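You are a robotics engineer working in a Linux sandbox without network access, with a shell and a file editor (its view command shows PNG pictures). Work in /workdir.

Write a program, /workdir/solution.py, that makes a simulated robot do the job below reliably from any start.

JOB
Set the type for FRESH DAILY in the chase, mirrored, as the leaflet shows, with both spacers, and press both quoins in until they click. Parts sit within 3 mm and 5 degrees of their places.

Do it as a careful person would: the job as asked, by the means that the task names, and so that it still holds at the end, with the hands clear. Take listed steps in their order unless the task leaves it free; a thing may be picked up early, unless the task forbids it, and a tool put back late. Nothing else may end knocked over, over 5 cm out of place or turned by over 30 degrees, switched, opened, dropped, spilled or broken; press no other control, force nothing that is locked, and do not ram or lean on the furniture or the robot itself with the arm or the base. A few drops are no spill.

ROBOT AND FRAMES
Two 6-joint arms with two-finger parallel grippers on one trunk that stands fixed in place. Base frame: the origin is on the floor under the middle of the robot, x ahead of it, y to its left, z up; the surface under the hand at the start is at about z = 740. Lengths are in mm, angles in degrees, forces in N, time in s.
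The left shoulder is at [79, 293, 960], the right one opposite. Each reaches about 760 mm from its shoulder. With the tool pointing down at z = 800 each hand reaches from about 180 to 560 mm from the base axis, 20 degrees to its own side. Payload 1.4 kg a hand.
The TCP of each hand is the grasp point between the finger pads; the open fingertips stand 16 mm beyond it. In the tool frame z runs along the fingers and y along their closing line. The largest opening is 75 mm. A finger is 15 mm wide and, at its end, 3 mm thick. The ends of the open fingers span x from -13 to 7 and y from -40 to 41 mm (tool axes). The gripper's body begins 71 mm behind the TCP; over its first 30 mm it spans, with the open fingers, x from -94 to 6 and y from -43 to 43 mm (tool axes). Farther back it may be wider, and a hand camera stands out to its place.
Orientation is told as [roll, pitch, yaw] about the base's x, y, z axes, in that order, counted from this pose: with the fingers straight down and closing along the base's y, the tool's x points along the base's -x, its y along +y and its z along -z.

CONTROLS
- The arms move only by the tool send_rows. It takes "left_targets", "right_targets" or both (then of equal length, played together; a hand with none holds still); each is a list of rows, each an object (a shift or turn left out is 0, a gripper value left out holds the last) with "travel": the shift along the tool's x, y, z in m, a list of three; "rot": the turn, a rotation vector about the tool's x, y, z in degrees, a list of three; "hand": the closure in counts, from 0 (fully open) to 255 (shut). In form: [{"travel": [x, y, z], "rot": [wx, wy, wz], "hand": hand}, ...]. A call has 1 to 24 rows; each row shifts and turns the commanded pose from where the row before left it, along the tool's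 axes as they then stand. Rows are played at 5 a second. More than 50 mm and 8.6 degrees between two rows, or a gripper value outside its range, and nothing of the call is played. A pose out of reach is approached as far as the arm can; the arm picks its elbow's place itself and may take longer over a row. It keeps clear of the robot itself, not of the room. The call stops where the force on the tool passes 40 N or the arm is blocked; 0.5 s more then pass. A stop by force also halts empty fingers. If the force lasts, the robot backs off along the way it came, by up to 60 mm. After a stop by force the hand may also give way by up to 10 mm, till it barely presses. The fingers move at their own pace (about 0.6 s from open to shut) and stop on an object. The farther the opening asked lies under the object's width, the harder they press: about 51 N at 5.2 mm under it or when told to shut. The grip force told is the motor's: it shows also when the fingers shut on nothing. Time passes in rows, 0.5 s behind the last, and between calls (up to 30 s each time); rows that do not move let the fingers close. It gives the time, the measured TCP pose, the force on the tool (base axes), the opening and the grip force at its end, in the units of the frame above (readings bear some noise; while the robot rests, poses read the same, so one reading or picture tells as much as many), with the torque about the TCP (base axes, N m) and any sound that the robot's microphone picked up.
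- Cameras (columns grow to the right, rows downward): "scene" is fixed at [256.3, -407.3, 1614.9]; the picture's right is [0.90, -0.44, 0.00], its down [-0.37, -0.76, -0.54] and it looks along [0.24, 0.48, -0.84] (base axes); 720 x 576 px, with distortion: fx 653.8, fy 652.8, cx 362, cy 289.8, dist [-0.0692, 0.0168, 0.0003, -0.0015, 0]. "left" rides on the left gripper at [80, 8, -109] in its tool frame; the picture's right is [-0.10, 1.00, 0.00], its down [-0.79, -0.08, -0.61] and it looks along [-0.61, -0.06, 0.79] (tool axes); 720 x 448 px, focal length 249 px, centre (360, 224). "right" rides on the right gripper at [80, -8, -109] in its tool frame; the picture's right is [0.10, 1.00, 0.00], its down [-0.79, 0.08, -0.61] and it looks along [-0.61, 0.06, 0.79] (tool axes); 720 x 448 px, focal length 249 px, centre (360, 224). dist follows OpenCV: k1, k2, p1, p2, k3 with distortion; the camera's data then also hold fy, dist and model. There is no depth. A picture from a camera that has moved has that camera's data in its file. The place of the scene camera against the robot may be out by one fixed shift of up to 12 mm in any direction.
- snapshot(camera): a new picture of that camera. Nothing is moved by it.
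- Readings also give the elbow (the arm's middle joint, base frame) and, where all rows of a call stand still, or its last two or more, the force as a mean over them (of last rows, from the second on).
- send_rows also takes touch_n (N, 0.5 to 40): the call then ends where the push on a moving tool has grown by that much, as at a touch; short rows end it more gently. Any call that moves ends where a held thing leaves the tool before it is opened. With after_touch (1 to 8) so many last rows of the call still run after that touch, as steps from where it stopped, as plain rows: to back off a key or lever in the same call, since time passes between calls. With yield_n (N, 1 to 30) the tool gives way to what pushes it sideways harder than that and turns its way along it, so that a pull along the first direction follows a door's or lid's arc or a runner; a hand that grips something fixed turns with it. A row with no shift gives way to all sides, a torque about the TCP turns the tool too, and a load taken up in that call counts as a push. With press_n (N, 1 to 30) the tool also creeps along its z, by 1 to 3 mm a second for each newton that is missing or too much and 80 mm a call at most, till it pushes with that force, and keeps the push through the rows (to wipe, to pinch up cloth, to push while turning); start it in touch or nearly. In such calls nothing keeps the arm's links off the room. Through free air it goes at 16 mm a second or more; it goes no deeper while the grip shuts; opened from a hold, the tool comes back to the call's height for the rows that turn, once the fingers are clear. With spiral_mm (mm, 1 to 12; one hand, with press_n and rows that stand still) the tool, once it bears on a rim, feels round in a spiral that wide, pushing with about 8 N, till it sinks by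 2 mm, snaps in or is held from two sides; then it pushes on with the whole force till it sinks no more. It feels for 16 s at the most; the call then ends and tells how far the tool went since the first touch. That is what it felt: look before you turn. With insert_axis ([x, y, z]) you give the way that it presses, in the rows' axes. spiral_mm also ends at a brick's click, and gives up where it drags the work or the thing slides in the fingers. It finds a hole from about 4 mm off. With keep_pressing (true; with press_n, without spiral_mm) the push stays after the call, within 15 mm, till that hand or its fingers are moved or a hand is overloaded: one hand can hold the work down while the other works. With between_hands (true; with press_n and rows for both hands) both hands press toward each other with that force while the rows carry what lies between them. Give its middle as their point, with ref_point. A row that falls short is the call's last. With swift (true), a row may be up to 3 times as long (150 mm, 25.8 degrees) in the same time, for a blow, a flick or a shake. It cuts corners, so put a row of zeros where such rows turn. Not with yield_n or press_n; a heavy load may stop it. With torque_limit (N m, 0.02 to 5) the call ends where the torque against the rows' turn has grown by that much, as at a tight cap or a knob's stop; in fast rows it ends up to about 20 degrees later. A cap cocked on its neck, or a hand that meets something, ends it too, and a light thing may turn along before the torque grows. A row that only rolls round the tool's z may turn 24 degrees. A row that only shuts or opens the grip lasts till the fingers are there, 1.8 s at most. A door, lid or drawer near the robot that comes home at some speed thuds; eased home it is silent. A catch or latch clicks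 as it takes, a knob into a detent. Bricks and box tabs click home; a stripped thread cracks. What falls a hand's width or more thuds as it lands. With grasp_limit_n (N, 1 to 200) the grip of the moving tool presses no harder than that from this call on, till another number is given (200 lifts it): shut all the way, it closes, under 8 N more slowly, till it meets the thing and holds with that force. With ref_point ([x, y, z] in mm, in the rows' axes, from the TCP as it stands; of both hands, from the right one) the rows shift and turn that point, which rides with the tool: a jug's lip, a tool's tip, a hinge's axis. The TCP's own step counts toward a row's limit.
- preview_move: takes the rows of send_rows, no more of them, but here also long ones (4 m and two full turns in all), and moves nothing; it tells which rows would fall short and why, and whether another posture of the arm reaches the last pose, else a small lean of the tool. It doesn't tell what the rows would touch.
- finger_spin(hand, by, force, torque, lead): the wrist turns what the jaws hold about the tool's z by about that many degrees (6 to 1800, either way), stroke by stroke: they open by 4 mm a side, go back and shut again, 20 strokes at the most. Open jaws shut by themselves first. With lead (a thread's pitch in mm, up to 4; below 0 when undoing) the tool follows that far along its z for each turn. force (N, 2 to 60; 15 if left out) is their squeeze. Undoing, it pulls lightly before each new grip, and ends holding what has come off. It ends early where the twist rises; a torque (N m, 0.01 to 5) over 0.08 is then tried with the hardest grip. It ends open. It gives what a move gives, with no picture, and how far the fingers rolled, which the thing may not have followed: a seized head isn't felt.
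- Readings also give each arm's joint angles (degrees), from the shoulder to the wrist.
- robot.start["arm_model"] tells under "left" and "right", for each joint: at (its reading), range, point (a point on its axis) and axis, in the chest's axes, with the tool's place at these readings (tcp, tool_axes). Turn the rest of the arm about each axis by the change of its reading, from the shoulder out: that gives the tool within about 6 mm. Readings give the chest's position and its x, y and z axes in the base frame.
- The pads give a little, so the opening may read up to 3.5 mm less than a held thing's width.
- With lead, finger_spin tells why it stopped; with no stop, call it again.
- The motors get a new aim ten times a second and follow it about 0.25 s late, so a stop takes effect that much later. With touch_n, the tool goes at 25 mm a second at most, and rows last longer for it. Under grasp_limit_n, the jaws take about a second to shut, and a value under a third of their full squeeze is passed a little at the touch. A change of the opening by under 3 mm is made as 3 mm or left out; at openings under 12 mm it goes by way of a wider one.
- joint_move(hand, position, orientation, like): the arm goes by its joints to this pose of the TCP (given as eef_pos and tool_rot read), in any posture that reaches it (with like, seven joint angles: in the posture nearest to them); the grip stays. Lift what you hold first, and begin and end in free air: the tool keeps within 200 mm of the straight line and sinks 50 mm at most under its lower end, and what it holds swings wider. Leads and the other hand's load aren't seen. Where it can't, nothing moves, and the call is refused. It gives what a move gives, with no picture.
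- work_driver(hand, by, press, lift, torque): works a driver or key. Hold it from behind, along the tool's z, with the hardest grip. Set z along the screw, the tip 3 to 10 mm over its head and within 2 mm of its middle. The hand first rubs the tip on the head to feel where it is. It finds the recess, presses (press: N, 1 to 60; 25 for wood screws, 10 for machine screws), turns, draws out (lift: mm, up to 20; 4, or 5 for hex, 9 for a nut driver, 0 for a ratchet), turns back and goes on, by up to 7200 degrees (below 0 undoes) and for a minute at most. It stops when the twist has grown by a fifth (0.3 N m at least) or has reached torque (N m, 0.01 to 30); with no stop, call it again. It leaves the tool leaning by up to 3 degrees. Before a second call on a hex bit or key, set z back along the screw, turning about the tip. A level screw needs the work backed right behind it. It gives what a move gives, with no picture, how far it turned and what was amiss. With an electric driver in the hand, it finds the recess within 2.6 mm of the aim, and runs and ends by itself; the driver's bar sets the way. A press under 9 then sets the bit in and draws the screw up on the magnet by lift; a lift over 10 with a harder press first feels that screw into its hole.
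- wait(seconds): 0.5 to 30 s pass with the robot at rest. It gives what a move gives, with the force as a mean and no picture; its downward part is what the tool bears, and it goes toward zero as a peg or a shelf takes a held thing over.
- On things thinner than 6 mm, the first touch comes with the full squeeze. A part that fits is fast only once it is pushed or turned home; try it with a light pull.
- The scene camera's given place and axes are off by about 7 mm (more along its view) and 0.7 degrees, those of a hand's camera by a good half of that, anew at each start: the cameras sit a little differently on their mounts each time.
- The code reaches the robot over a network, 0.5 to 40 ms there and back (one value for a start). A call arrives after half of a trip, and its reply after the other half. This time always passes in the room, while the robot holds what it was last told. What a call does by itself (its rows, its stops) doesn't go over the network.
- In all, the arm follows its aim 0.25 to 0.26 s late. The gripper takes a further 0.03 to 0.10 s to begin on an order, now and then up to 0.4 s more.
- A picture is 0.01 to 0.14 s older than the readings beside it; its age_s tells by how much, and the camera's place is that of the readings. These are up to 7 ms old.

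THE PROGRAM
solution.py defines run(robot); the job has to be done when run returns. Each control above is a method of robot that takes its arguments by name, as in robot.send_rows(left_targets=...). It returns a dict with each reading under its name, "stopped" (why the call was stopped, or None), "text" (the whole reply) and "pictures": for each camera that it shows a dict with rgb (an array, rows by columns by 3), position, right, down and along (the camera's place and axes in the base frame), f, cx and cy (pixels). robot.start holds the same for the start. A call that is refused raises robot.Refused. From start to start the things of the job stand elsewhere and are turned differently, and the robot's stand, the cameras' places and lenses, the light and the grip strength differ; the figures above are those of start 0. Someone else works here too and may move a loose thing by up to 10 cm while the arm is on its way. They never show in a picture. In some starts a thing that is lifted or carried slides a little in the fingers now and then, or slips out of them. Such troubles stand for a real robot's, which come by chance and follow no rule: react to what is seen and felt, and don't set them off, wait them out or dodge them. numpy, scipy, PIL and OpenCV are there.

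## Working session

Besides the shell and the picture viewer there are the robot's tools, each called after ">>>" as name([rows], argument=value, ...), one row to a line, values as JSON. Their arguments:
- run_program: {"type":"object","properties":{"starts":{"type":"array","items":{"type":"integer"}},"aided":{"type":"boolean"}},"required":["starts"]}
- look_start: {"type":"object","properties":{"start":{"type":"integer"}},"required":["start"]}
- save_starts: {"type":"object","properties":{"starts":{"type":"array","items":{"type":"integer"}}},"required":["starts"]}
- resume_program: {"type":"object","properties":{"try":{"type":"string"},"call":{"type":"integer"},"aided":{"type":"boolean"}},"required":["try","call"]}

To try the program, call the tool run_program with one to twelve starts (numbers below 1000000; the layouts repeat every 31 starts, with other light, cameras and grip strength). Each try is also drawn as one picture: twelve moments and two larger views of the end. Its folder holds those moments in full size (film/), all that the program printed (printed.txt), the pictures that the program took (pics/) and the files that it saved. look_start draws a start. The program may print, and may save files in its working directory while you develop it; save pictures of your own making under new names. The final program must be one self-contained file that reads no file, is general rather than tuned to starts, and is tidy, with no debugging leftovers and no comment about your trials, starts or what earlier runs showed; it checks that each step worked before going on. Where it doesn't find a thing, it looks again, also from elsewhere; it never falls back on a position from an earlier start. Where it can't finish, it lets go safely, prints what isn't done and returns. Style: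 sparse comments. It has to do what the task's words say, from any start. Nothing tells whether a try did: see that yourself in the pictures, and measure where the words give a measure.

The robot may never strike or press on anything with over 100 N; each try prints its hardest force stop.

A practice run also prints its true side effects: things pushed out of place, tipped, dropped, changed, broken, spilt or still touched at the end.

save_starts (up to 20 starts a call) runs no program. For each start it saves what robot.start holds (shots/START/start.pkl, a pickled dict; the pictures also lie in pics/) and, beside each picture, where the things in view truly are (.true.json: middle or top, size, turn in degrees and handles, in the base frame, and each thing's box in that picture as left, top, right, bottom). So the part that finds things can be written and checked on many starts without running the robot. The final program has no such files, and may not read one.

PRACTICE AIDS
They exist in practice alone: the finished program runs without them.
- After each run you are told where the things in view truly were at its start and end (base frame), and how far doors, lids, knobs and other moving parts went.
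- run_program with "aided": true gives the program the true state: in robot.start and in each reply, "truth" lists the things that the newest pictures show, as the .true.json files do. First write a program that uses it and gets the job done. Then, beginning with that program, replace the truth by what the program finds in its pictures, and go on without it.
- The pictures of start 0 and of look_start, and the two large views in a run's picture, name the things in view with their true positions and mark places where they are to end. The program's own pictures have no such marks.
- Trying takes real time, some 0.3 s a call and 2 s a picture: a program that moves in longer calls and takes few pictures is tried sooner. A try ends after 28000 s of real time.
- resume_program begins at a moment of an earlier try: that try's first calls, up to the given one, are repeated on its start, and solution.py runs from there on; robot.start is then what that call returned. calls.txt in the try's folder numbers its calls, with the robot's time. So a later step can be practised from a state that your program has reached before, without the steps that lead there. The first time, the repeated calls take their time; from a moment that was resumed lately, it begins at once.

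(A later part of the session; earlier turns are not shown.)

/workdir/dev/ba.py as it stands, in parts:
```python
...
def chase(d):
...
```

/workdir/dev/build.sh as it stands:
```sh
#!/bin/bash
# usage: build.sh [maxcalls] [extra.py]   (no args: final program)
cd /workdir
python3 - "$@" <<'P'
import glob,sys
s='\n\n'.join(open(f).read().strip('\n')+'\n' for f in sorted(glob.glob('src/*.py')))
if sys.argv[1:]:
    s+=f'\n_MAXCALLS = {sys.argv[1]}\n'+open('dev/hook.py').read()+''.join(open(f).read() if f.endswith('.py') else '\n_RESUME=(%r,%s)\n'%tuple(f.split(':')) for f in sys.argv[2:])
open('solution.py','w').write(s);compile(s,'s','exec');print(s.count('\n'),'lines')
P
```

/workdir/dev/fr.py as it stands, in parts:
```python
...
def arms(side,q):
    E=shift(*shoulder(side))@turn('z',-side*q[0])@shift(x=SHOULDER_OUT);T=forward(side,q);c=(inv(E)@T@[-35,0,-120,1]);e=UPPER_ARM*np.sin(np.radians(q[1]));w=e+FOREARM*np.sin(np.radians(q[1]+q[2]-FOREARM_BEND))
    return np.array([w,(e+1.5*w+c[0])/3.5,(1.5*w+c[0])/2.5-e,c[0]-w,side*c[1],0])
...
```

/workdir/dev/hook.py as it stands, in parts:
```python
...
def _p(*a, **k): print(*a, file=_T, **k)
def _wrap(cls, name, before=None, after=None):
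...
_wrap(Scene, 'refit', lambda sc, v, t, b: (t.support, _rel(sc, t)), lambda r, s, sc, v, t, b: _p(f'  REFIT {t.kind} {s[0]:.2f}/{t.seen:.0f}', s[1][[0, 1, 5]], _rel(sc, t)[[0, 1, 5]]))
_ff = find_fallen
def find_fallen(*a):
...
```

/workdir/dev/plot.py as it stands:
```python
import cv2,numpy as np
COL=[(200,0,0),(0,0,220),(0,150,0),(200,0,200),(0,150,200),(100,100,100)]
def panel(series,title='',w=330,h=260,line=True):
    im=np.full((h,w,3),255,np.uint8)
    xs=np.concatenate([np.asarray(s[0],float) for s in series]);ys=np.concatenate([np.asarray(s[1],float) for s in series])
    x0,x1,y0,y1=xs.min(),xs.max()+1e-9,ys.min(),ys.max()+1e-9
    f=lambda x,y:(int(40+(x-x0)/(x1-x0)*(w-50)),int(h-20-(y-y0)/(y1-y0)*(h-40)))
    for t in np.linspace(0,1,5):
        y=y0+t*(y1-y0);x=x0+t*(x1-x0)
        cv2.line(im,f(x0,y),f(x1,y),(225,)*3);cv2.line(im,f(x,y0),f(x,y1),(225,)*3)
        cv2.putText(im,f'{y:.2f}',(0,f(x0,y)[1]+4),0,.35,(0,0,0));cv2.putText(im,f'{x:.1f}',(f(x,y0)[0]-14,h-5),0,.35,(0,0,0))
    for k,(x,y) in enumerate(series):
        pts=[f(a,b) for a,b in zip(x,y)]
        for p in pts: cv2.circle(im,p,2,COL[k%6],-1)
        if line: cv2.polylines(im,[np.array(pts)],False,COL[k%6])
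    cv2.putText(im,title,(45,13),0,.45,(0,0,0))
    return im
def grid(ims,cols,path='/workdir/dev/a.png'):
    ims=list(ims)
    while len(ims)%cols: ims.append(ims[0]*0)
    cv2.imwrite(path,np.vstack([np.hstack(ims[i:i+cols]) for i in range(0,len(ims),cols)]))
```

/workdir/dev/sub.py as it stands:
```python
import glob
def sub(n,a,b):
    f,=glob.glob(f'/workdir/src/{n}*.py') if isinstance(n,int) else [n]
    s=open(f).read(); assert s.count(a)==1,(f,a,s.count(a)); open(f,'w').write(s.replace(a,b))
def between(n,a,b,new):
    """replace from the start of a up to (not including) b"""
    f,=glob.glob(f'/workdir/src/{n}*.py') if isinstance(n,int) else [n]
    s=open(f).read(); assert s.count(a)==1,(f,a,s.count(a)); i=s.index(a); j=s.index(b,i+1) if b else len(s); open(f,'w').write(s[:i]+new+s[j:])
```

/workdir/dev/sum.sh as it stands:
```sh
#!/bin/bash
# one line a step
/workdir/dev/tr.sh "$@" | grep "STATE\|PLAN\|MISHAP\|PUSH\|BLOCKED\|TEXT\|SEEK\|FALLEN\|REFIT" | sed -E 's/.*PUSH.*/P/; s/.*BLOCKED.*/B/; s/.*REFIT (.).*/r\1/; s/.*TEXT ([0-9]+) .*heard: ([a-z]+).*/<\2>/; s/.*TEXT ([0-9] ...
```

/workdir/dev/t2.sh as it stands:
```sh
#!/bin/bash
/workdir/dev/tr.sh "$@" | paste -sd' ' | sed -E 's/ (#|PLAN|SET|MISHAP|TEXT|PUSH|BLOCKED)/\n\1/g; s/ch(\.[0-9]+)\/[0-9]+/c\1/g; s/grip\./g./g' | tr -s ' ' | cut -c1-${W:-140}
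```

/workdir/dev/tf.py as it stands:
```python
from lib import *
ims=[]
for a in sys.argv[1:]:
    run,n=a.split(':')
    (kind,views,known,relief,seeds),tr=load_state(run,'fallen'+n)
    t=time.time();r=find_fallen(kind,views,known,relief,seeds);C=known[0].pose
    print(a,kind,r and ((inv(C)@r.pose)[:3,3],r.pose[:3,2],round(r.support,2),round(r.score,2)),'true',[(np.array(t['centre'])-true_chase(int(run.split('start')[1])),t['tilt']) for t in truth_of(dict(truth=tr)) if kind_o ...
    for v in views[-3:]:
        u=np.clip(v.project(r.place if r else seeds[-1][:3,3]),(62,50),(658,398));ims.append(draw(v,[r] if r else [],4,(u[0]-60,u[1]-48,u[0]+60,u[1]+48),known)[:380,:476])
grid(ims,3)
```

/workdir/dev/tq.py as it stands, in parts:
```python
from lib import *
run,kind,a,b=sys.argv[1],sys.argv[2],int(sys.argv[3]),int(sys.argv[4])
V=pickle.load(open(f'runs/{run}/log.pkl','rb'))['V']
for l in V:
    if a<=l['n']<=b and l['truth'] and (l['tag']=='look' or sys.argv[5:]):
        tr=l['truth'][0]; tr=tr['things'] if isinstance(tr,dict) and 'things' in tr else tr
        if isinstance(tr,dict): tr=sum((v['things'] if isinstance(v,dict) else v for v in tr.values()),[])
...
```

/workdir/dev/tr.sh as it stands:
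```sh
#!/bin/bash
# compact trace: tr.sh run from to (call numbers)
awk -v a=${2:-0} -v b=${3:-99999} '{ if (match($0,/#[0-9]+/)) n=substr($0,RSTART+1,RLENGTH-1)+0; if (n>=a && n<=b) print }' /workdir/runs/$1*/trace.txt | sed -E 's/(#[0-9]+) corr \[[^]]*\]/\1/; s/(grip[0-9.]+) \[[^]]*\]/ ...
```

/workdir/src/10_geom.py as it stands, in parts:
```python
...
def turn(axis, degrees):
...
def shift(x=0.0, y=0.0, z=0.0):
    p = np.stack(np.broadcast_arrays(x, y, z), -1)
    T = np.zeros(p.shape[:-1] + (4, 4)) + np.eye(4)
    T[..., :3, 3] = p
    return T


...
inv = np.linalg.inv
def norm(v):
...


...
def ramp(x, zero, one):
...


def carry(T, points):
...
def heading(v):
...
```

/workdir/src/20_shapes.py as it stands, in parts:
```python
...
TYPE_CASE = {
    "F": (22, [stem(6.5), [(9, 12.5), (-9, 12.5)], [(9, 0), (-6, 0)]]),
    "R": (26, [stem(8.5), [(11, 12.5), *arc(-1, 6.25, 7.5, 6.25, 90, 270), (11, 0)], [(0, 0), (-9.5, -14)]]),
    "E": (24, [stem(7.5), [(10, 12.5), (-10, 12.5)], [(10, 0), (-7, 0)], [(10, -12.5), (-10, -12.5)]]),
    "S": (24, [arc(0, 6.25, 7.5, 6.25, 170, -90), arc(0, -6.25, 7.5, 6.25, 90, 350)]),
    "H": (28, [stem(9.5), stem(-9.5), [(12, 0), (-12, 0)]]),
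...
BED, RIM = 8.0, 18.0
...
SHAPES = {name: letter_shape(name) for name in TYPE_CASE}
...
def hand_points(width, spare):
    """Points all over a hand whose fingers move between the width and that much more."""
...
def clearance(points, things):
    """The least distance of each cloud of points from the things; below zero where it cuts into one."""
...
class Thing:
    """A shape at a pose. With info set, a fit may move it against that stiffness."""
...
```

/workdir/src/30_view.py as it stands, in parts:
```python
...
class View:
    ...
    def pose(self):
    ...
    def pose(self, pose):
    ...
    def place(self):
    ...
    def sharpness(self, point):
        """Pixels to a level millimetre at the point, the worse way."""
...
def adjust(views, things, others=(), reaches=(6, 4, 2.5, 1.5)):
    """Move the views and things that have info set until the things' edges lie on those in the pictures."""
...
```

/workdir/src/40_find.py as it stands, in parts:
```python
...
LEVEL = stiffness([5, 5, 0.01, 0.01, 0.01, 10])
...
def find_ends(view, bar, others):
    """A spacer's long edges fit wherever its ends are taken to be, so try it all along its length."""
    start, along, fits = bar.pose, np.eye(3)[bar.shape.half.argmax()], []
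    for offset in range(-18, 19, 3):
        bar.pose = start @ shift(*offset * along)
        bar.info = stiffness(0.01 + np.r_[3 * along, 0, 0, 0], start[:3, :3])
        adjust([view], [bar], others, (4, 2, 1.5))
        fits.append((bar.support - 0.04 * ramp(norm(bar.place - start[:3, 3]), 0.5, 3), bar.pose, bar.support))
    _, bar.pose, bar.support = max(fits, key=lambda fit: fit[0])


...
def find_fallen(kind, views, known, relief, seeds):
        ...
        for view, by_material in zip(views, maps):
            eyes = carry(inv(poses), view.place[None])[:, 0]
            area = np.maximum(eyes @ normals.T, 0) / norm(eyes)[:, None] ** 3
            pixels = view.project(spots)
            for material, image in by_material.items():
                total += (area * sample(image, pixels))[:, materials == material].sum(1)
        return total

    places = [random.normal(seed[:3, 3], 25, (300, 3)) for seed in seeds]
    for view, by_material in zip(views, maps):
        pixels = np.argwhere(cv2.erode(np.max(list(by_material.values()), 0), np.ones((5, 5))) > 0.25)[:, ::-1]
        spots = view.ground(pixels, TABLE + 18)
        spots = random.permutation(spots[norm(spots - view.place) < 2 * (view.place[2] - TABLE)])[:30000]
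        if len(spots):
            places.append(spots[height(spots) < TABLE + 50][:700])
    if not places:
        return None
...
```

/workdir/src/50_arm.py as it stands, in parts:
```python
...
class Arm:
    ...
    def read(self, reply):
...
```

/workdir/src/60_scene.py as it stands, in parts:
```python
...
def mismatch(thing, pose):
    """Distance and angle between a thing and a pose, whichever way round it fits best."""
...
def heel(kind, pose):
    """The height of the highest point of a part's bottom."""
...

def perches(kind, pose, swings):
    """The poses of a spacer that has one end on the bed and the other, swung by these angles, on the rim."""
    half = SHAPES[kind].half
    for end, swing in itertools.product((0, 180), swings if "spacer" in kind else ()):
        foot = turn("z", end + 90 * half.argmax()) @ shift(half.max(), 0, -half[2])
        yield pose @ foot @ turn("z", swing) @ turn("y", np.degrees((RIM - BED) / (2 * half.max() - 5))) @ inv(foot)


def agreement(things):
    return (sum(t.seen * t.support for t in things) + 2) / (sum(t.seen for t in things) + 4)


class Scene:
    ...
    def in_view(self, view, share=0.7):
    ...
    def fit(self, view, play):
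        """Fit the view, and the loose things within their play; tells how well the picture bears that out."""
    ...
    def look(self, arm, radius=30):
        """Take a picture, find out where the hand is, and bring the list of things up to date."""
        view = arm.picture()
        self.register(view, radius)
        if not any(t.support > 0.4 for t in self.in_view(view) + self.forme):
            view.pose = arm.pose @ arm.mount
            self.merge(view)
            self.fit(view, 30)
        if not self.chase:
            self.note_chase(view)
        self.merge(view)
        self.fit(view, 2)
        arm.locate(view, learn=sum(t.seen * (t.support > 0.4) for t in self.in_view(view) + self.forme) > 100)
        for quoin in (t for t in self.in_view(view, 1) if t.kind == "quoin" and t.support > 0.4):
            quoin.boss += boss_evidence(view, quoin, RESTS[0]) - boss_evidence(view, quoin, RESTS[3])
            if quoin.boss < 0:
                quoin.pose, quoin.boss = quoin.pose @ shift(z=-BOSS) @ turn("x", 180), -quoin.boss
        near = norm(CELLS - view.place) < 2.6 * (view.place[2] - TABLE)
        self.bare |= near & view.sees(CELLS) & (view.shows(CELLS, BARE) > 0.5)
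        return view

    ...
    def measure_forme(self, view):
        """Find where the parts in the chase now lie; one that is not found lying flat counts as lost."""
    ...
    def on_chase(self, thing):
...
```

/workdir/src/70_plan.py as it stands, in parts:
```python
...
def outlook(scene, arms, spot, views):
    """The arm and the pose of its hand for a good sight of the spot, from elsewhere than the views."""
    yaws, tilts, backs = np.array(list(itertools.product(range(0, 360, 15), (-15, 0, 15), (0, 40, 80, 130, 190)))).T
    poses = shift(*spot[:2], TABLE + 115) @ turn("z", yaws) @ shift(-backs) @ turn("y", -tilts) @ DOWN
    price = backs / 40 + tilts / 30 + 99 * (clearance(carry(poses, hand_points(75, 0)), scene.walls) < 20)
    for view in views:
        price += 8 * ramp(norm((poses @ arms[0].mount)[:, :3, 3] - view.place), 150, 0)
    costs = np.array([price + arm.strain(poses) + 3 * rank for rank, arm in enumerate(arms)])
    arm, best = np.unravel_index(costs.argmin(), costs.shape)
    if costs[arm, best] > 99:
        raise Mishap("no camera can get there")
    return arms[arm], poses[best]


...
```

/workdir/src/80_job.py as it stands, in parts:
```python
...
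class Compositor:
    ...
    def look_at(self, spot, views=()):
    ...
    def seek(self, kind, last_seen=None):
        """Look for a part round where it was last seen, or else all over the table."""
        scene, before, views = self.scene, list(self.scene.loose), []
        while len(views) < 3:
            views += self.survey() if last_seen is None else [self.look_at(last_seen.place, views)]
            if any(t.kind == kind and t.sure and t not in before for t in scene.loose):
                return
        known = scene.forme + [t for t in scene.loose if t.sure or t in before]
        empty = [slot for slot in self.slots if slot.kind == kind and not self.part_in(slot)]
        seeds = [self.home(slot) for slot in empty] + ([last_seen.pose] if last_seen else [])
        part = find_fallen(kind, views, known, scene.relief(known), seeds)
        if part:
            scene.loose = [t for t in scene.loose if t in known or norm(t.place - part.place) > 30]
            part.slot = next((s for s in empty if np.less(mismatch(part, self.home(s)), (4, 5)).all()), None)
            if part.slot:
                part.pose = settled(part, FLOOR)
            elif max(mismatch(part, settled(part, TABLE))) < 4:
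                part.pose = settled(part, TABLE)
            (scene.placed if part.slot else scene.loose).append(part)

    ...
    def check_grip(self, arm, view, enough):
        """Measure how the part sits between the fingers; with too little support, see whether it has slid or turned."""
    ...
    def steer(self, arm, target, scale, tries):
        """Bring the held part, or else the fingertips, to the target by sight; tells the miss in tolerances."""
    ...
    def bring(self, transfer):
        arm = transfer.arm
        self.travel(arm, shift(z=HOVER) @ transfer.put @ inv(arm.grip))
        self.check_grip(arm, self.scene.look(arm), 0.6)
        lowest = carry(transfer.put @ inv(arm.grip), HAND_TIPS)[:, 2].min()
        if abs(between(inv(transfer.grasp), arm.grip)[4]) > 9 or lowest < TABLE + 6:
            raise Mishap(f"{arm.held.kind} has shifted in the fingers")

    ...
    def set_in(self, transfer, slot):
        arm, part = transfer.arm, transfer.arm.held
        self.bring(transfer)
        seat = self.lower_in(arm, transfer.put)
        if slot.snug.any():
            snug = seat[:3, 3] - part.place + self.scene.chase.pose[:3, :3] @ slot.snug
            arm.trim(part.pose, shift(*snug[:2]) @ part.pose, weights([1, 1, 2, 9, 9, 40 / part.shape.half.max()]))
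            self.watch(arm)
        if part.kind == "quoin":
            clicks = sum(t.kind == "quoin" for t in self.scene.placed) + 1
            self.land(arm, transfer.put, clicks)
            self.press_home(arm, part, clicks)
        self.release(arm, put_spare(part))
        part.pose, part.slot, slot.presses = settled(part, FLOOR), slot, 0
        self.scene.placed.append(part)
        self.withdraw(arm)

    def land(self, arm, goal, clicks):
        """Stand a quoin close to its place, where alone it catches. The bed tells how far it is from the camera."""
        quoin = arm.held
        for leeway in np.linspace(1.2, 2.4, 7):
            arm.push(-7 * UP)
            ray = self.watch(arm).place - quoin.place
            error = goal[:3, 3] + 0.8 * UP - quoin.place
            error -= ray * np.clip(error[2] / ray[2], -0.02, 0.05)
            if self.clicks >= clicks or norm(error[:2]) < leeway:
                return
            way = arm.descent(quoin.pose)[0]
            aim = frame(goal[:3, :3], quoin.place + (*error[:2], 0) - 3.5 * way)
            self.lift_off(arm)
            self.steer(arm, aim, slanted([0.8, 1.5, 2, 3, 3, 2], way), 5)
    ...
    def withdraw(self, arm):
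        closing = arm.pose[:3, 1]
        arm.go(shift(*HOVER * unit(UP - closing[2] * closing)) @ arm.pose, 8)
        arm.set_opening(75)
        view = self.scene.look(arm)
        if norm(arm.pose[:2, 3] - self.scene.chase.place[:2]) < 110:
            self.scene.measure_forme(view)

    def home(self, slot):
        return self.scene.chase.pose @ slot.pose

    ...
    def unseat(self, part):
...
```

```bash
cd /workdir && python3 - <<'E'
import sys
sys.path.insert(0,'dev')
from sub import *
between(60,'def perches(','def agreement(','''def perches(kind, pose, swings):
    """The poses of a part that has one end on the bed and the other, swung by these angles, on the rim."""
    half = SHAPES[kind].half
    for end, swing in itertools.product((0, 180), swings):
        foot = turn("z", end + 90 * half.argmax()) @ shift(half.max(), 0, -half[2])
        yield pose @ foot @ turn("z", swing) @ turn("y", np.degrees((RIM - BED) / (2 * half.max() - 3))) @ inv(foot)


''')
sub(60,'''        for quoin in (t for t in self.in_view(view, 1) if''','''        for spacer in (t for t in self.in_view(view, 0.4) if "spacer" in t.kind and t.support > 0.4):
            if view.sharpness(spacer.place) > 0.8 and not (self.chase and self.on_chase(spacer)):
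                find_ends(view, spacer, self.things)
        for quoin in (t for t in self.in_view(view, 1) if''')
sub(40,'''    _, bar.pose, bar.support = max(fits, key=lambda fit: fit[0])
''','''    _, pose, bar.support = max(fits, key=lambda fit: fit[0])
    bar.pose = pose if bar.support > 0.45 else start
''')
sub(70,'''        price += 8 * ramp(norm((poses @ arms[0].mount)[:, :3, 3] - view.place), 150, 0)
''','''        price += 4 * ramp(norm(eyes - view.place), 150, 0) + 7 * np.cos(np.radians(heading(eyes - spot) - heading(view.place - spot))) ** 2
''')
sub(70,'''    for view in views:
        price''','''    eyes = (poses @ arms[0].mount)[:, :3, 3]
    for view in views:
        price''')
sub(80,'''        seeds = [self.home(slot) for slot in empty] + ([last_seen.pose] if last_seen else [])
''','''        seeds = [pose for home in map(self.home, empty) for pose in (home, *perches(kind, home, (0, -10, 10)))]
        seeds += [last_seen.pose] if last_seen else []
''')
sub(40,'random.normal(seed[:3, 3], 25, (300, 3))','random.normal(seed[:3, 3], 25, (900 // len(seeds), 3))')
sub(80,'''            part.slot = next((s for s in empty if np.less(mismatch(part, self.home(s)), (4, 5)).all()), None)
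''','''            part.slot = next((s for s in empty if np.less(mismatch(part, self.home(s)), 4).all() and part.support > 0.5), None)
''')
sub(80,'''        self.check_grip(arm, self.scene.look(arm), 0.6)
''','''        view = self.scene.look(arm)
        self.check_grip(arm, view, 0.6)
        if "spacer" in arm.held.kind:
            find_ends(view, arm.held, self.scene.things)
            arm.grip = inv(arm.pose) @ arm.held.pose
''')
sub(80,'''        self.scene.placed.append(part)
        self.withdraw(arm)
''','''        self.scene.placed.append(part)
        view = self.withdraw(arm)
        if part in self.scene.placed and ("spacer" in part.kind or part.kind in TYPE_CASE and part.support < 0.5):
            self.check_seat(part, view)

    def check_seat(self, part, view):
        """Make sure, also from the side, that neither end of the part has stayed on the rim."""
        views = [view, self.look_at(part.place, [view])]
        guesses = [Thing(part.kind, pose) for pose in (part.pose, *perches(part.kind, part.pose, (0,)))]
        for guess in guesses:
            guess.info = LEVEL
            adjust(views, [guess], [t for t in self.scene.things if t is not part], (8, 5, 3, 2, 1.5))
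        part.pose = max(guesses, key=lambda guess: guess.support + 0.03 * guess.flat).pose
        if not part.flat:
            self.unseat(part)
''')
sub(80,'''        if norm(arm.pose[:2, 3] - self.scene.chase.place[:2]) < 110:
            self.scene.measure_forme(view)

    def home''','''        if norm(arm.pose[:2, 3] - self.scene.chase.place[:2]) < 110:
            self.scene.measure_forme(view)
        return view

    def home''')
sub('dev/hook.py',"_ff = find_fallen","_wrap(Compositor, 'check_seat', None, lambda r, s, c, t, v: _p('SEEK-SEAT', t.kind[0], t.flat))\n_ff = find_fallen")
E
python3 dev/tf.py 026_start23:161 025_start3:769 025_start3:1128 025_start4:886 025_start4:902 2>&1 | cut -c1-200; W=170 dev/sum.sh 026_start9 | grep -B1 -A3 "would not"; W=170 dev/sum.sh 026_start24 | grep -A3 '!!' ; W=170 dev/sum.sh 026_start12 | grep -A3 '!!'
```

```text
026_start23:161 short spacer (array([  0.12, -57.42,  14.45]), array([-0.,  0.,  1.]), np.float64(0.48), np.float64(1.07)) true [(array([ -0.3, -64. ,  20. ]), 7)] 3
025_start3:769 H (array([24.72, 64.73, 25.66]), array([-0.27,  0.02,  0.96]), np.float64(0.69), np.float64(1.18)) true [(array([24.7, 64. , 26. ]), 17)] 4
025_start3:1128 H (array([26.87, 64.42, 26.51]), array([-0.34,  0.01,  0.94]), np.float64(0.69), np.float64(1.18)) true [(array([26.7, 64. , 27. ]), 20)] 4
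025_start4:886 quoin (array([-27.35, -69.22,  20.  ]), array([ 0., -0.,  1.]), np.float64(0.55), np.float64(0.45)) true [(array([ 22.7, -70. ,  20. ]), 0), (array([-29.3, -70. ,  25. ]), 21)] 3
025_start4:902 quoin None true [(array([ 22.7, -70. ,  20. ]), 0), (array([-29.3, -70. ,  25. ]), 21)] 3
247 
247 S rw24 20>20 448,115>529,21 B B B B !! step S would not go in 
379 S rw24 21/2>20 530,20>529,21 rS 
401 P rs rS 
425 H lw36 -20>-20 359,140>529,47 
637 L lw22 27>27 498,96>546,20 B B <689 stopped in row 3 (lhand): the held thing lthe tool; the comman> !! play stopped in row 3 (lhand): the held thing lthe t rs rl 
696 SEEK L [544.2 21.2 784.3] FALLEN 705 ('L', array([547.7, 19.9, 761.8]), array([., ., 1.]), np.float64(.69), 213) 
705 P rs rF rR 
726 P rE 
--
822 quoin rw18 34>34 438,-125>603,-84 !! step quoin is no longer where it was 
835 quoin rw18 34>34 442,-126>603,-84 P <snap> P rE 
885 quoin rw38 41>-37/12 512,-167>450,-130 ; rw18 20>20 450,-130>557,-87 
908 quoin rw18 20>20 454,-133>557,-87 B P P P P P <snap> P 
409 A lw36 0>0 410,328>446,22 !! step A is no longer where it was 
421 SEEK A [410.2 327.9 753.8] 
425 A lw30 0>0 447,235>450,240 ; lw36 10>10 450,240>446,22 
449 A lw36 10>10 446,241>446,22 
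--
751 quoin rw38 41>-37/12 537,-186>380,-210 ; rw18 10>10 380,-210>453,-43 !! step quoin was not gripped by its faces 
784 quoin rw38 -30>48/12 536,-185>540,-190 ; rw18 10>10 540,-190>453,-43 
825 quoin rw18 10>10 534,-192>453,-43 P P P <snap> P 
876
```

```bash
cd /workdir && cat dev/tf.py | cut -c1-220; W=110 dev/t2.sh 026_start9 258 395 | sed -E 's/ jog.*//; s/ steer.*/S/; s/ c(\.[0-9]+) g(\.[0-9]+) at/\1\2/' | grep -B1 "BLOCKED\|look" | paste -sd' ' | cut -c1-1200; python3 dev/tq.py 026_start9 S 258 395 1 | sed -E 's/ track TRUE//; s/EST.*//; s/\.0//g; s/[][(),]//g' | awk 'NR%2==0' | paste -sd'|'
```

```text
from lib import *
ims=[]
for a in sys.argv[1:]:
    run,n=a.split(':')
    (kind,views,known,relief,seeds),tr=load_state(run,'fallen'+n)
    t=time.time();r=find_fallen(kind,views,known,relief,seeds);C=known[0].pose
    print(a,kind,r and ((inv(C)@r.pose)[:3,3],r.pose[:3,2],round(r.support,2),round(r.score,2)),'true',[(np.array(t['centre'])-true_chase(int(run.split('start')[1])),t['tilt']) for t in truth_of(dict(truth=tr)) if kind_o
    for v in views[-3:]:
        u=np.clip(v.project(r.place if r else seeds[-1][:3,3]),(62,50),(658,398));ims.append(draw(v,[r] if r else [],4,(u[0]-60,u[1]-48,u[0]+60,u[1]+48),known)[:380,:476])
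grid(ims,3)
 #260 look right t=276 corr [-1.6 -.7 1 0 .4 .1] D7 Y7 c8 n 10 g.56 at [26.7 34.6 48.2 -.7 1.2 0]  -- #276.80.56 [24.6 39.3 9.3 -.7 2.2 -.2]  BLOCKED [-3.3 0 2.7 .3 -.1 -.1] 10 -- #319.82.59 [29.4 39.6 10.9 -1 -.7 -.1]  BLOCKED [.7 0 -.6 -.1 .1 0] 17 -- #336.82.55 [24 38 8.7 -1.1 .3 -.4]  BLOCKED [.7 0 -.6 -.1 .1 0] 33 -- #343.79.57 [24.4 38.2 8.8 -1 .2 -.4]  BLOCKED [-3.7 .4 3.5 .5 .6 .2] 45 -- MISHAP in step S would not go in  #379 look right t=355 corr [1.1 -2.1 -1.7 0 .3 -.1] D7 Y7 c9 n 10 -- PLAN S right w24 tilt 21/2>20/0 from [530.1 20.7 817.2] to [529 21.1 769.8]  #381 look right t=358 corr [-1.8 1.8 1.3 -.3 .1 .1] D7 L6 Y7 c8 n 10 g.55 at [26.9 44.1 57.4 .1 -.3 .2] 
262 521 10 790 -91 0 |266 518 12 776 -91 1 |270 517 12 773 -91 1 |274 517 11 770 -91 1 |279 517 11 770 -91 1 |283 518 11 771 -90 1 |287 517 11 772 -90 1 |291 518 11 771 -90 1 |295 518 11 771 -90 1 |300 517 10 770 -90 1 |304 518 11 770 -90 1 |311 517 11 778 -90 1 |315 520 11 772 -90 3 |319 521 11 772 -90 3 |324 520 13 777 -90 3 |328 517 11 774 -90 2 |332 515 10 770 -90 2 |336 515 10 770 -90 2 |341 516 10 770 -90 2 |346 516 10 772 -90 2 |350 518 10 772 -90 3 |354 518 10 772 -90 3 |359 517 9 770 -90 3 |363 518 9 770 -90 3 |369 519 10 776 -90 3 |373 518 9 770 -90 3 |379 look TRUE 519 11 817 -89 3 |383 517 15 795 -90 2 |387 515 11 770 -89 1 |391 518 12 769 -89 2 |395 518 11 769 -89 2 
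```

```bash
cd /workdir && sed -i 's/t=time.time();r=find_fallen(kind,views,known,relief,seeds)/t=time.time();r=find_fallen(kind,views,known,relief,seeds if len(seeds)>4 else [*perches(kind,seeds[0],(0,-10,10)),*seeds])/' dev/tf.py && python3 dev/tf.py 026_start23:161 025_start4:886 025_start4:902 026_start24:705 2>&1 | cut -c1-130; cat > dev/tblock.py <<'E'
from lib import *
for run in sorted(sum((glob.glob(f'runs/{r}_start*') for r in sys.argv[1:]),[])):
    T=open(run+'/trace.txt').read(); V={l['n']:l for l in pickle.load(open(run+'/log.pkl','rb'))['V']}; out=[]
    for m in re.finditer(r'#(\d+)[^\n]*\n(?:   steer[^\n]*\n)?   BLOCKED',T):
        l=V[int(m[1])]; things=[Thing(k,p) for k,p,*_ in l['things']]
        if l['held'][0] in TYPE_CASE: out.append('%s%d:%.1f/%.1f'%(l['held'][0],l['n'],clearance(carry(l['hand'],hand_points(round(l['opening']+1.2),0)),things),heel(*l['held'])-758))
    if out: print(run[5:],' '.join(out))
E
python3 dev/tblock.py 024 025 026
```

```text
026_start23:161 short spacer (array([ -0.14, -63.48,  19.56]), array([-0.12, -0.01,  0.99]), np.float64(0.78), np.float64(1.37)) t
025_start4:886 quoin (array([-28.84, -70.06,  26.19]), array([ 0.34, -0.  ,  0.94]), np.float64(0.74), np.float64(0.56)) true [(ar
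025_start4:902 quoin None true [(array([ 22.7, -70. ,  20. ]), 0), (array([-29.3, -70. ,  25. ]), 21)] 3
026_start24:705 L (array([-26.72,  37.45,  21.81]), array([-0.01, -0.  ,  1.  ]), np.float64(0.7), np.float64(1.2)) true [(array([
024_start25 Y635:10.0/-0.2
024_start3 L978:4.1/1.7 L986:5.7/3.7 L996:5.5/3.5 L1008:3.7/2.3 L1084:4.7/1.9 L1109:4.8/2.1 L1131:5.1/2.4 L1141:4.7/2.0
025_start3 H965:1.1/3.7 H1009:6.6/1.8 H1048:0.4/-4.0 H1252:8.4/14.3 H1283:10.0/4.2 H1370:11.4/5.7 H1391:11.5/5.8 I1624:10.8/3.8 L1694:4.5/0.1
025_start5 A457:6.5/-0.1
026_start10 Y1605:11.2/-0.5
026_start24 L672:13.7/6.5 L685:12.2/5.3
026_start3 R246:7.1/1.6 S408:6.5/1.2
026_start9 S276:2.3/0.2 S319:4.1/1.3 S336:2.2/-0.9 S343:2.2/-0.9 Y738:8.4/-0.1
```

```bash
cd /workdir && bash dev/build.sh 1800 && mkdir -p bak/027 && cp src/*.py bak/027/
```

```text
2204 lines
```

>>> run_program(starts=[23,13,14,15,16,17], aided=true)

```text
start 23: the program ran to its end; ended at 1234 s after 1097 calls; force stops 0; side effects: none; picture: runs/027_start23/film.png
truly, at the start (base frame, mm): letter f block middle [432.0, -79.0, 754.0], turned 28.0 degrees; letter r block middle [659.0, 93.0, 754.0], turned -109.0 degrees; letter e block middle [676.0, -85.0, 754.0], turned -20.0 degrees; letter s block middle [541.0, 225.0, 754.0], turned 28.0 degrees; letter h block middle [362.0, 128.0, 754.0], turned 159.0 degrees; letter d block middle [473.0, 109.0, 754.0], turned 29.0 degrees; letter a block middle [394.0, 253.0, 754.0], turned -151.0 degrees; letter i block middle [653.0, -243.0, 754.0], turned 98.0 degrees; letter l block middle [492.0, -98.0, 754.0], turned -85.0 degrees; letter y block middle [619.0, 194.0, 754.0], turned -97.0 degrees; long spacer middle [502.0, -195.0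, 746.0], turned -10.0 degrees; short spacer middle [381.0, 21.0, 746.0], turned 141.0 degrees; spring quoin middle [522.0, -263.0, 749.0], turned -147.0 degrees; spring quoin middle [351.0, -146.0, 749.0], turned -85.0 degrees; letter t block middle [470.0, 207.0, 754.0], turned -96.0 degrees; letter p block middle [395.0, -198.0, 754.0], turned -90.0 degrees
truly, at the end (base frame, mm): letter f block middle [618.0, -63.0, 762.0], turned -90.0 degrees; letter r block middle [618.0, -39.0, 762.0], turned -90.0 degrees; letter e block middle [618.0, -14.0, 762.0], turned -90.0 degrees; letter s block middle [618.0, 10.0, 762.0], turned 90.0 degrees; letter h block middle [618.0, 37.0, 762.0], turned -90.0 degrees; letter d block middle [562.0, -61.0, 762.0], turned -90.0 degrees; letter a block middle [562.0, -32.0, 762.0], turned -90.0 degrees; letter i block middle [562.0, -10.0, 762.0], turned 90.0 degrees; letter l block middle [562.0, 9.0, 762.0], turned -90.0 degrees; letter y block middle [562.0, 36.0, 762.0], turned -91.0 degrees; long spacer middle [591.0, -8.0, 754.0], turned 90.0 degrees; short spacer middle [590.0, -81.0, 754.0], turned 90.0 degrees; spring quoin middle [567.0, -98.0, 760.0], turned -91.0 degrees; spring quoin middle [613.0, -98.0, 760.0], turned 89.0 degrees; letter p block middle [395.0, -198.0, 754.0], turned -90.0 degrees; letter t block middle [470.0, 207.0, 754.0], turned -96.0 degrees
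cpu 147

start 13: the program ran to its end; ended at 1160 s after 1117 calls; force stops 0; side effects: none; picture: runs/027_start13/film.png
truly, at the start (base frame, mm): letter f block middle [623.0, 77.0, 754.0], turned -40.0 degrees; letter r block middle [551.0, 208.0, 754.0], turned 95.0 degrees; letter e block middle [513.0, -137.0, 754.0], turned -32.0 degrees; letter s block middle [415.0, -171.0, 754.0], turned 2.0 degrees; letter h block middle [407.0, 73.0, 754.0], turned -34.0 degrees; letter d block middle [425.0, 187.0, 754.0], turned -75.0 degrees; letter a block middle [361.0, 363.0, 754.0], turned -99.0 degrees; letter i block middle [368.0, -231.0, 754.0], turned 159.0 degrees; letter l block middle [466.0, 388.0, 754.0], turned 36.0 degrees; letter y block middle [561.0, 267.0, 754.0], turned 154.0 degrees; long spacer middle [608.0, -176.0, 746.0], turned -55.0 degrees; short spacer middle [317.0, 30.0, 746.0], turned -22.0 degrees; spring quoin middle [376.0, -32.0, 749.0], turned -164.0 degrees; letter t block middle [420.0, 257.0, 754.0], turned -96.0 degrees; letter p block middle [345.0, -148.0, 754.0], turned -90.0 degrees
truly, at the end (base frame, mm): letter f block middle [568.0, -12.0, 762.0], turned -90.0 degrees; letter r block middle [568.0, 12.0, 762.0], turned -90.0 degrees; letter e block middle [568.0, 37.0, 762.0], turned -90.0 degrees; letter s block middle [568.0, 61.0, 762.0], turned -90.0 degrees; letter h block middle [568.0, 87.0, 762.0], turned -90.0 degrees; letter d block middle [513.0, -10.0, 762.0], turned -90.0 degrees; letter a block middle [513.0, 18.0, 762.0], turned -90.0 degrees; letter i block middle [513.0, 40.0, 762.0], turned 90.0 degrees; letter l block middle [513.0, 59.0, 762.0], turned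 -90.0 degrees; letter y block middle [513.0, 85.0, 762.0], turned -90.0 degrees; long spacer middle [541.0, 42.0, 754.0], turned 90.0 degrees; short spacer middle [540.0, -31.0, 754.0], turned -90.0 degrees; spring quoin middle [563.0, -48.0, 760.0], turned -90.0 degrees; spring quoin middle [517.0, -48.0, 760.0], turned 90.0 degrees; letter t block middle [420.0, 257.0, 754.0], turned -96.0 degrees; letter p block middle [345.0, -148.0, 754.0], turned -90.0 degrees
Trying again: the quoin did not get to its place
cpu 93

start 14: the program ran to its end; ended at 911 s after 830 calls; force stops 0; side effects: none; picture: runs/027_start14/film.png
truly, at the start (base frame, mm): letter f block middle [452.0, 25.0, 754.0], turned 128.0 degrees; letter r block middle [450.0, 86.0, 754.0], turned -97.0 degrees; letter e block middle [473.0, -289.0, 754.0], turned -178.0 degrees; letter s block middle [592.0, 158.0, 754.0], turned 39.0 degrees; letter h block middle [476.0, 258.0, 754.0], turned 78.0 degrees; letter d block middle [327.0, 170.0, 754.0], turned 23.0 degrees; letter a block middle [550.0, -276.0, 754.0], turned -36.0 degrees; letter i block middle [593.0, -220.0, 754.0], turned -113.0 degrees; letter l block middle [613.0, 274.0, 754.0], turned -62.0 degrees; letter y block middle [584.0, 91.0, 754.0], turned -23.0 degrees; long spacer middle [370.0, -76.0, 746.0], turned 170.0 degrees; short spacer middle [372.0, -184.0, 746.0], turned 81.0 degrees; spring quoin middle [385.0, -293.0, 749.0], turned 84.0 degrees; spring quoin middle [461.0, -142.0, 749.0], turned 177.0 degrees; letter p block middle [345.0, -248.0, 754.0], turned -90.0 degrees; letter t block middle [420.0, 157.0, 754.0], turned -96.0 degrees
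truly, at the end (base frame, mm): letter f block middle [568.0, -114.0, 762.0], turned -90.0 degrees; letter r block middle [568.0, -90.0, 762.0], turned -90.0 degrees; letter e block middle [568.0, -65.0, 762.0], turned -90.0 degrees; letter s block middle [568.0, -41.0, 762.0], turned 90.0 degrees; letter h block middle [568.0, -13.0, 762.0], turned 90.0 degrees; letter d block middle [512.0, -111.0, 762.0], turned -90.0 degrees; letter a block middle [512.0, -83.0, 762.0], turned -90.0 degrees; letter i block middle [513.0, -61.0, 762.0], turned -91.0 degrees; letter l block middle [513.0, -42.0, 762.0], turned -91.0 degrees; letter y block middle [512.0, -14.0, 762.0], turned -90.0 degrees; long spacer middle [541.0, -59.0, 754.0], turned 90.0 degrees; short spacer middle [540.0, -132.0, 754.0], turned 90.0 degrees; spring quoin middle [517.0, -148.0, 760.0], turned 90.0 degrees; spring quoin middle [563.0, -148.0, 760.0], turned 89.0 degrees; letter p block middle [345.0, -248.0, 754.0], turned -90.0 degrees; green work t-shirt middle [585.0, 553.0, 781.0], its own corners (two of the hem, then the upper outer ends) [[449.0, 597.0, 742.0], [585.0, 571.0, 741.0], [499.0, 476.0, 743.0], [515.0, 631.0, 741.0]], the middle of its top edge [724.0, 544.0, 749.0], 13% lying open
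Trying again: quoin has shifted in the fingers
cpu 102

start 15: the program ran to its end; ended at 931 s after 865 calls; force stops 0; side effects: none; picture: runs/027_start15/film.png
truly, at the start (base frame, mm): letter f block middle [354.0, -334.0, 754.0], turned 56.0 degrees; letter r block middle [401.0, -4.0, 754.0], turned -55.0 degrees; letter e block middle [574.0, -215.0, 754.0], turned -16.0 degrees; letter s block middle [279.0, -241.0, 754.0], turned 119.0 degrees; letter h block middle [434.0, 74.0, 754.0], turned -111.0 degrees; letter d block middle [511.0, 172.0, 754.0], turned -54.0 degrees; letter a block middle [399.0, -213.0, 754.0], turned -90.0 degrees; letter i block middle [469.0, -383.0, 754.0], turned 93.0 degrees; letter l block middle [313.0, 37.0, 754.0], turned -109.0 degrees; letter y block middle [575.0, -137.0, 754.0], turned -106.0 degrees; long spacer middle [339.0, -117.0, 746.0], turned -75.0 degrees; short spacer middle [579.0, -47.0, 746.0], turned -159.0 degrees; spring quoin middle [530.0, -323.0, 749.0], turned 166.0 degrees; spring quoin middle [462.0, -328.0, 749.0], turned -64.0 degrees; letter p block middle [295.0, -298.0, 754.0], turned -90.0 degrees; green work t-shirt middle [535.0, 503.0, 781.0], its own corners (two of the hem, then the upper outer ends) [[399.0, 547.0, 742.0], [535.0, 521.0, 741.0], [449.0, 426.0, 743.0], [465.0, 582.0, 741.0]], the middle of its top edge [674.0, 494.0, 749.0], 13% lying open
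truly, at the end (base frame, mm): letter f block middle [518.0, -163.0, 762.0], turned -90.0 degrees; letter r block middle [518.0, -139.0, 762.0], turned -90.0 degrees; letter e block middle [518.0, -114.0, 762.0], turned -90.0 degrees; letter s block middle [518.0, -90.0, 762.0], turned -90.0 degrees; letter h block middle [518.0, -63.0, 762.0], turned -90.0 degrees; letter d block middle [464.0, -160.0, 762.0], turned -90.0 degrees; letter a block middle [463.0, -132.0, 762.0], turned -90.0 degrees; letter i block middle [462.0, -110.0, 762.0], turned -90.0 degrees; letter l block middle [462.0, -91.0, 762.0], turned -90.0 degrees; letter y block middle [462.0, -64.0, 762.0], turned -89.0 degrees; long spacer middle [491.0, -108.0, 754.0], turned -90.0 degrees; short spacer middle [490.0, -181.0, 754.0], turned -90.0 degrees; spring quoin middle [467.0, -198.0, 760.0], turned -90.0 degrees; spring quoin middle [513.0, -198.0, 760.0], turned 91.0 degrees; letter p block middle [295.0, -298.0, 754.0], turned -90.0 degrees; green work t-shirt middle [535.0, 503.0, 781.0], its own corners (two of the hem, then the upper outer ends) [[399.0, 547.0, 742.0], [535.0, 521.0, 741.0], [449.0, 426.0, 743.0], [465.0, 582.0, 741.0]], the middle of its top edge [674.0, 494.0, 749.0], 13% lying open
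Trying again: stopped in row 9 (right hand): the held thing left the tool; the commanded pose is now the measured one
cpu 86

start 16: the program ran to its end; ended at 1119 s after 981 calls; force stops 0; side effects: none; picture: runs/027_start16/film.png
truly, at the start (base frame, mm): letter f block middle [426.0, -122.0, 754.0], turned 78.0 degrees; letter r block middle [472.0, 204.0, 754.0], turned 168.0 degrees; letter e block middle [420.0, -226.0, 754.0], turned 5.0 degrees; letter s block middle [372.0, 144.0, 754.0], turned -4.0 degrees; letter h block middle [314.0, 150.0, 754.0], turned 64.0 degrees; letter d block middle [483.0, 280.0, 754.0], turned -8.0 degrees; letter a block middle [586.0, 280.0, 754.0], turned -174.0 degrees; letter i block middle [297.0, -28.0, 754.0], turned -87.0 degrees; letter l block middle [607.0, 156.0, 754.0], turned -8.0 degrees; letter y block middle [473.0, 88.0, 754.0], turned -177.0 degrees; long spacer middle [401.0, -20.0, 746.0], turned -43.0 degrees; short spacer middle [504.0, -251.0, 746.0], turned -42.0 degrees; spring quoin middle [632.0, -161.0, 749.0], turned 46.0 degrees; spring quoin middle [592.0, -242.0, 749.0], turned 120.0 degrees; letter t block middle [420.0, 207.0, 754.0], turned -96.0 degrees; letter p block middle [345.0, -198.0, 754.0], turned -90.0 degrees
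truly, at the end (base frame, mm): letter f block middle [568.0, -63.0, 762.0], turned -90.0 degrees; letter r block middle [568.0, -39.0, 762.0], turned -90.0 degrees; letter e block middle [568.0, -14.0, 762.0], turned -90.0 degrees; letter s block middle [568.0, 10.0, 762.0], turned -90.0 degrees; letter h block middle [568.0, 36.0, 762.0], turned -90.0 degrees; letter d block middle [512.0, -60.0, 762.0], turned -90.0 degrees; letter a block middle [512.0, -32.0, 762.0], turned -90.0 degrees; letter i block middle [513.0, -10.0, 762.0], turned -90.0 degrees; letter l block middle [513.0, 9.0, 762.0], turned -90.0 degrees; letter y block middle [512.0, 35.0, 762.0], turned -90.0 degrees; long spacer middle [541.0, -8.0, 754.0], turned 90.0 degrees; short spacer middle [540.0, -81.0, 754.0], turned -90.0 degrees; spring quoin middle [517.0, -98.0, 760.0], turned -90.0 degrees; spring quoin middle [563.0, -98.0, 760.0], turned 89.0 degrees; letter p block middle [345.0, -198.0, 754.0], turned -90.0 degrees; letter t block middle [420.0, 207.0, 754.0], turned -96.0 degrees
cpu 96

start 17: the program ran to its end; ended at 888 s after 783 calls; force stops 0; side effects: none; picture: runs/027_start17/film.png
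truly, at the start (base frame, mm): letter f block middle [401.0, -118.0, 754.0], turned 140.0 degrees; letter r block middle [291.0, 336.0, 754.0], turned -178.0 degrees; letter e block middle [492.0, -136.0, 754.0], turned 124.0 degrees; letter s block middle [554.0, 170.0, 754.0], turned 36.0 degrees; letter h block middle [357.0, 336.0, 754.0], turned 106.0 degrees; letter d block middle [387.0, 27.0, 754.0], turned 20.0 degrees; letter a block middle [282.0, 121.0, 754.0], turned -98.0 degrees; letter i block middle [435.0, -173.0, 754.0], turned -126.0 degrees; letter l block middle [346.0, 171.0, 754.0], turned -137.0 degrees; letter y block middle [532.0, 236.0, 754.0], turned -66.0 degrees; long spacer middle [342.0, -12.0, 746.0], turned -89.0 degrees; short spacer middle [285.0, -20.0, 746.0], turned -171.0 degrees; spring quoin middle [413.0, 155.0, 749.0], turned -97.0 degrees; spring quoin middle [575.0, 42.0, 749.0], turned 16.0 degrees; letter t block middle [370.0, 257.0, 754.0], turned -96.0 degrees; letter p block middle [295.0, -148.0, 754.0], turned -90.0 degrees
truly, at the end (base frame, mm): letter f block middle [518.0, -13.0, 762.0], turned -90.0 degrees; letter r block middle [518.0, 11.0, 762.0], turned -90.0 degrees; letter e block middle [518.0, 36.0, 762.0], turned -90.0 degrees; letter s block middle [518.0, 60.0, 762.0], turned -90.0 degrees; letter h block middle [518.0, 87.0, 762.0], turned 90.0 degrees; letter d block middle [462.0, -10.0, 762.0], turned -90.0 degrees; letter a block middle [463.0, 18.0, 762.0], turned -90.0 degrees; letter i block middle [462.0, 40.0, 762.0], turned -90.0 degrees; letter l block middle [462.0, 59.0, 762.0], turned -90.0 degrees; letter y block middle [462.0, 86.0, 762.0], turned -90.0 degrees; long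 spacer middle [491.0, 42.0, 754.0], turned -90.0 degrees; short spacer middle [490.0, -31.0, 754.0], turned 90.0 degrees; spring quoin middle [467.0, -48.0, 760.0], turned 90.0 degrees; spring quoin middle [513.0, -48.0, 760.0], turned -90.0 degrees; letter p block middle [295.0, -148.0, 754.0], turned -90.0 degrees; green work t-shirt middle [535.0, 653.0, 781.0], its own corners (two of the hem, then the upper outer ends) [[399.0, 697.0, 742.0], [535.0, 671.0, 741.0], [449.0, 576.0, 743.0], [465.0, 731.0, 741.0]], the middle of its top edge [674.0, 644.0, 749.0], 13% lying open
cpu 84
```

```bash
cd /workdir; ls; ls src bak dev; wc -l src/*; diff -r src bak/027 && echo same; cat dev/build.sh
```

```text
bak
dev
pics
runs
shots
solution.py
src
start0
bak:
021
022
023
024
025
026
027

dev:
a.png
b.png
ba.py
ba2.py
back.py
bias.py
build.sh
chaseba.py
ex1.py
ex2.py
ex3.py
ex4.py
ex5.py
exbase.py
exq.py
fingerba.py
forme.py
fr.py
fr2.py
fr3.py
gfit.py
gfit2.py
gfit3.py
gfit4.py
glyph.py
hook.py
kin.py
kin0.py
lay.py
lib.py
lslope.py
m0.png
m1.png
m2.png
m3.png
m4.png
meas.py
mont.py
partba.py
plot.py
poses5.pkl
probe.py
qstat.py
rect.py
show.py
show2.py
slack.py
sub.py
sum.sh
t.py
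t2.sh
tblock.py
tends.py
tf.py
tfind.py
tilts.py
tperch.py
tperch2.py
tplan.py
tq.py
tr.sh
tshort.py

src:
10_geom.py
20_shapes.py
30_view.py
40_find.py
50_arm.py
60_scene.py
70_plan.py
80_job.py
   131 src/10_geom.py
   247 src/20_shapes.py
   228 src/30_view.py
   268 src/40_find.py
   192 src/50_arm.py
   254 src/60_scene.py
   206 src/70_plan.py
   579 src/80_job.py
  2105 total
same
#!/bin/bash
# usage: build.sh [maxcalls] [extra.py]   (no args: final program)
cd /workdir
python3 - "$@" <<'P'
import glob,sys
s='\n\n'.join(open(f).read().strip('\n')+'\n' for f in sorted(glob.glob('src/*.py')))
if sys.argv[1:]:
    s+=f'\n_MAXCALLS = {sys.argv[1]}\n'+open('dev/hook.py').read()+''.join(open(f).read() if f.endswith('.py') else '\n_RESUME=(%r,%s)\n'%tuple(f.split(':')) for f in sys.argv[2:])
open('solution.py','w').write(s);compile(s,'s','exec');print(s.count('\n'),'lines')
P
```

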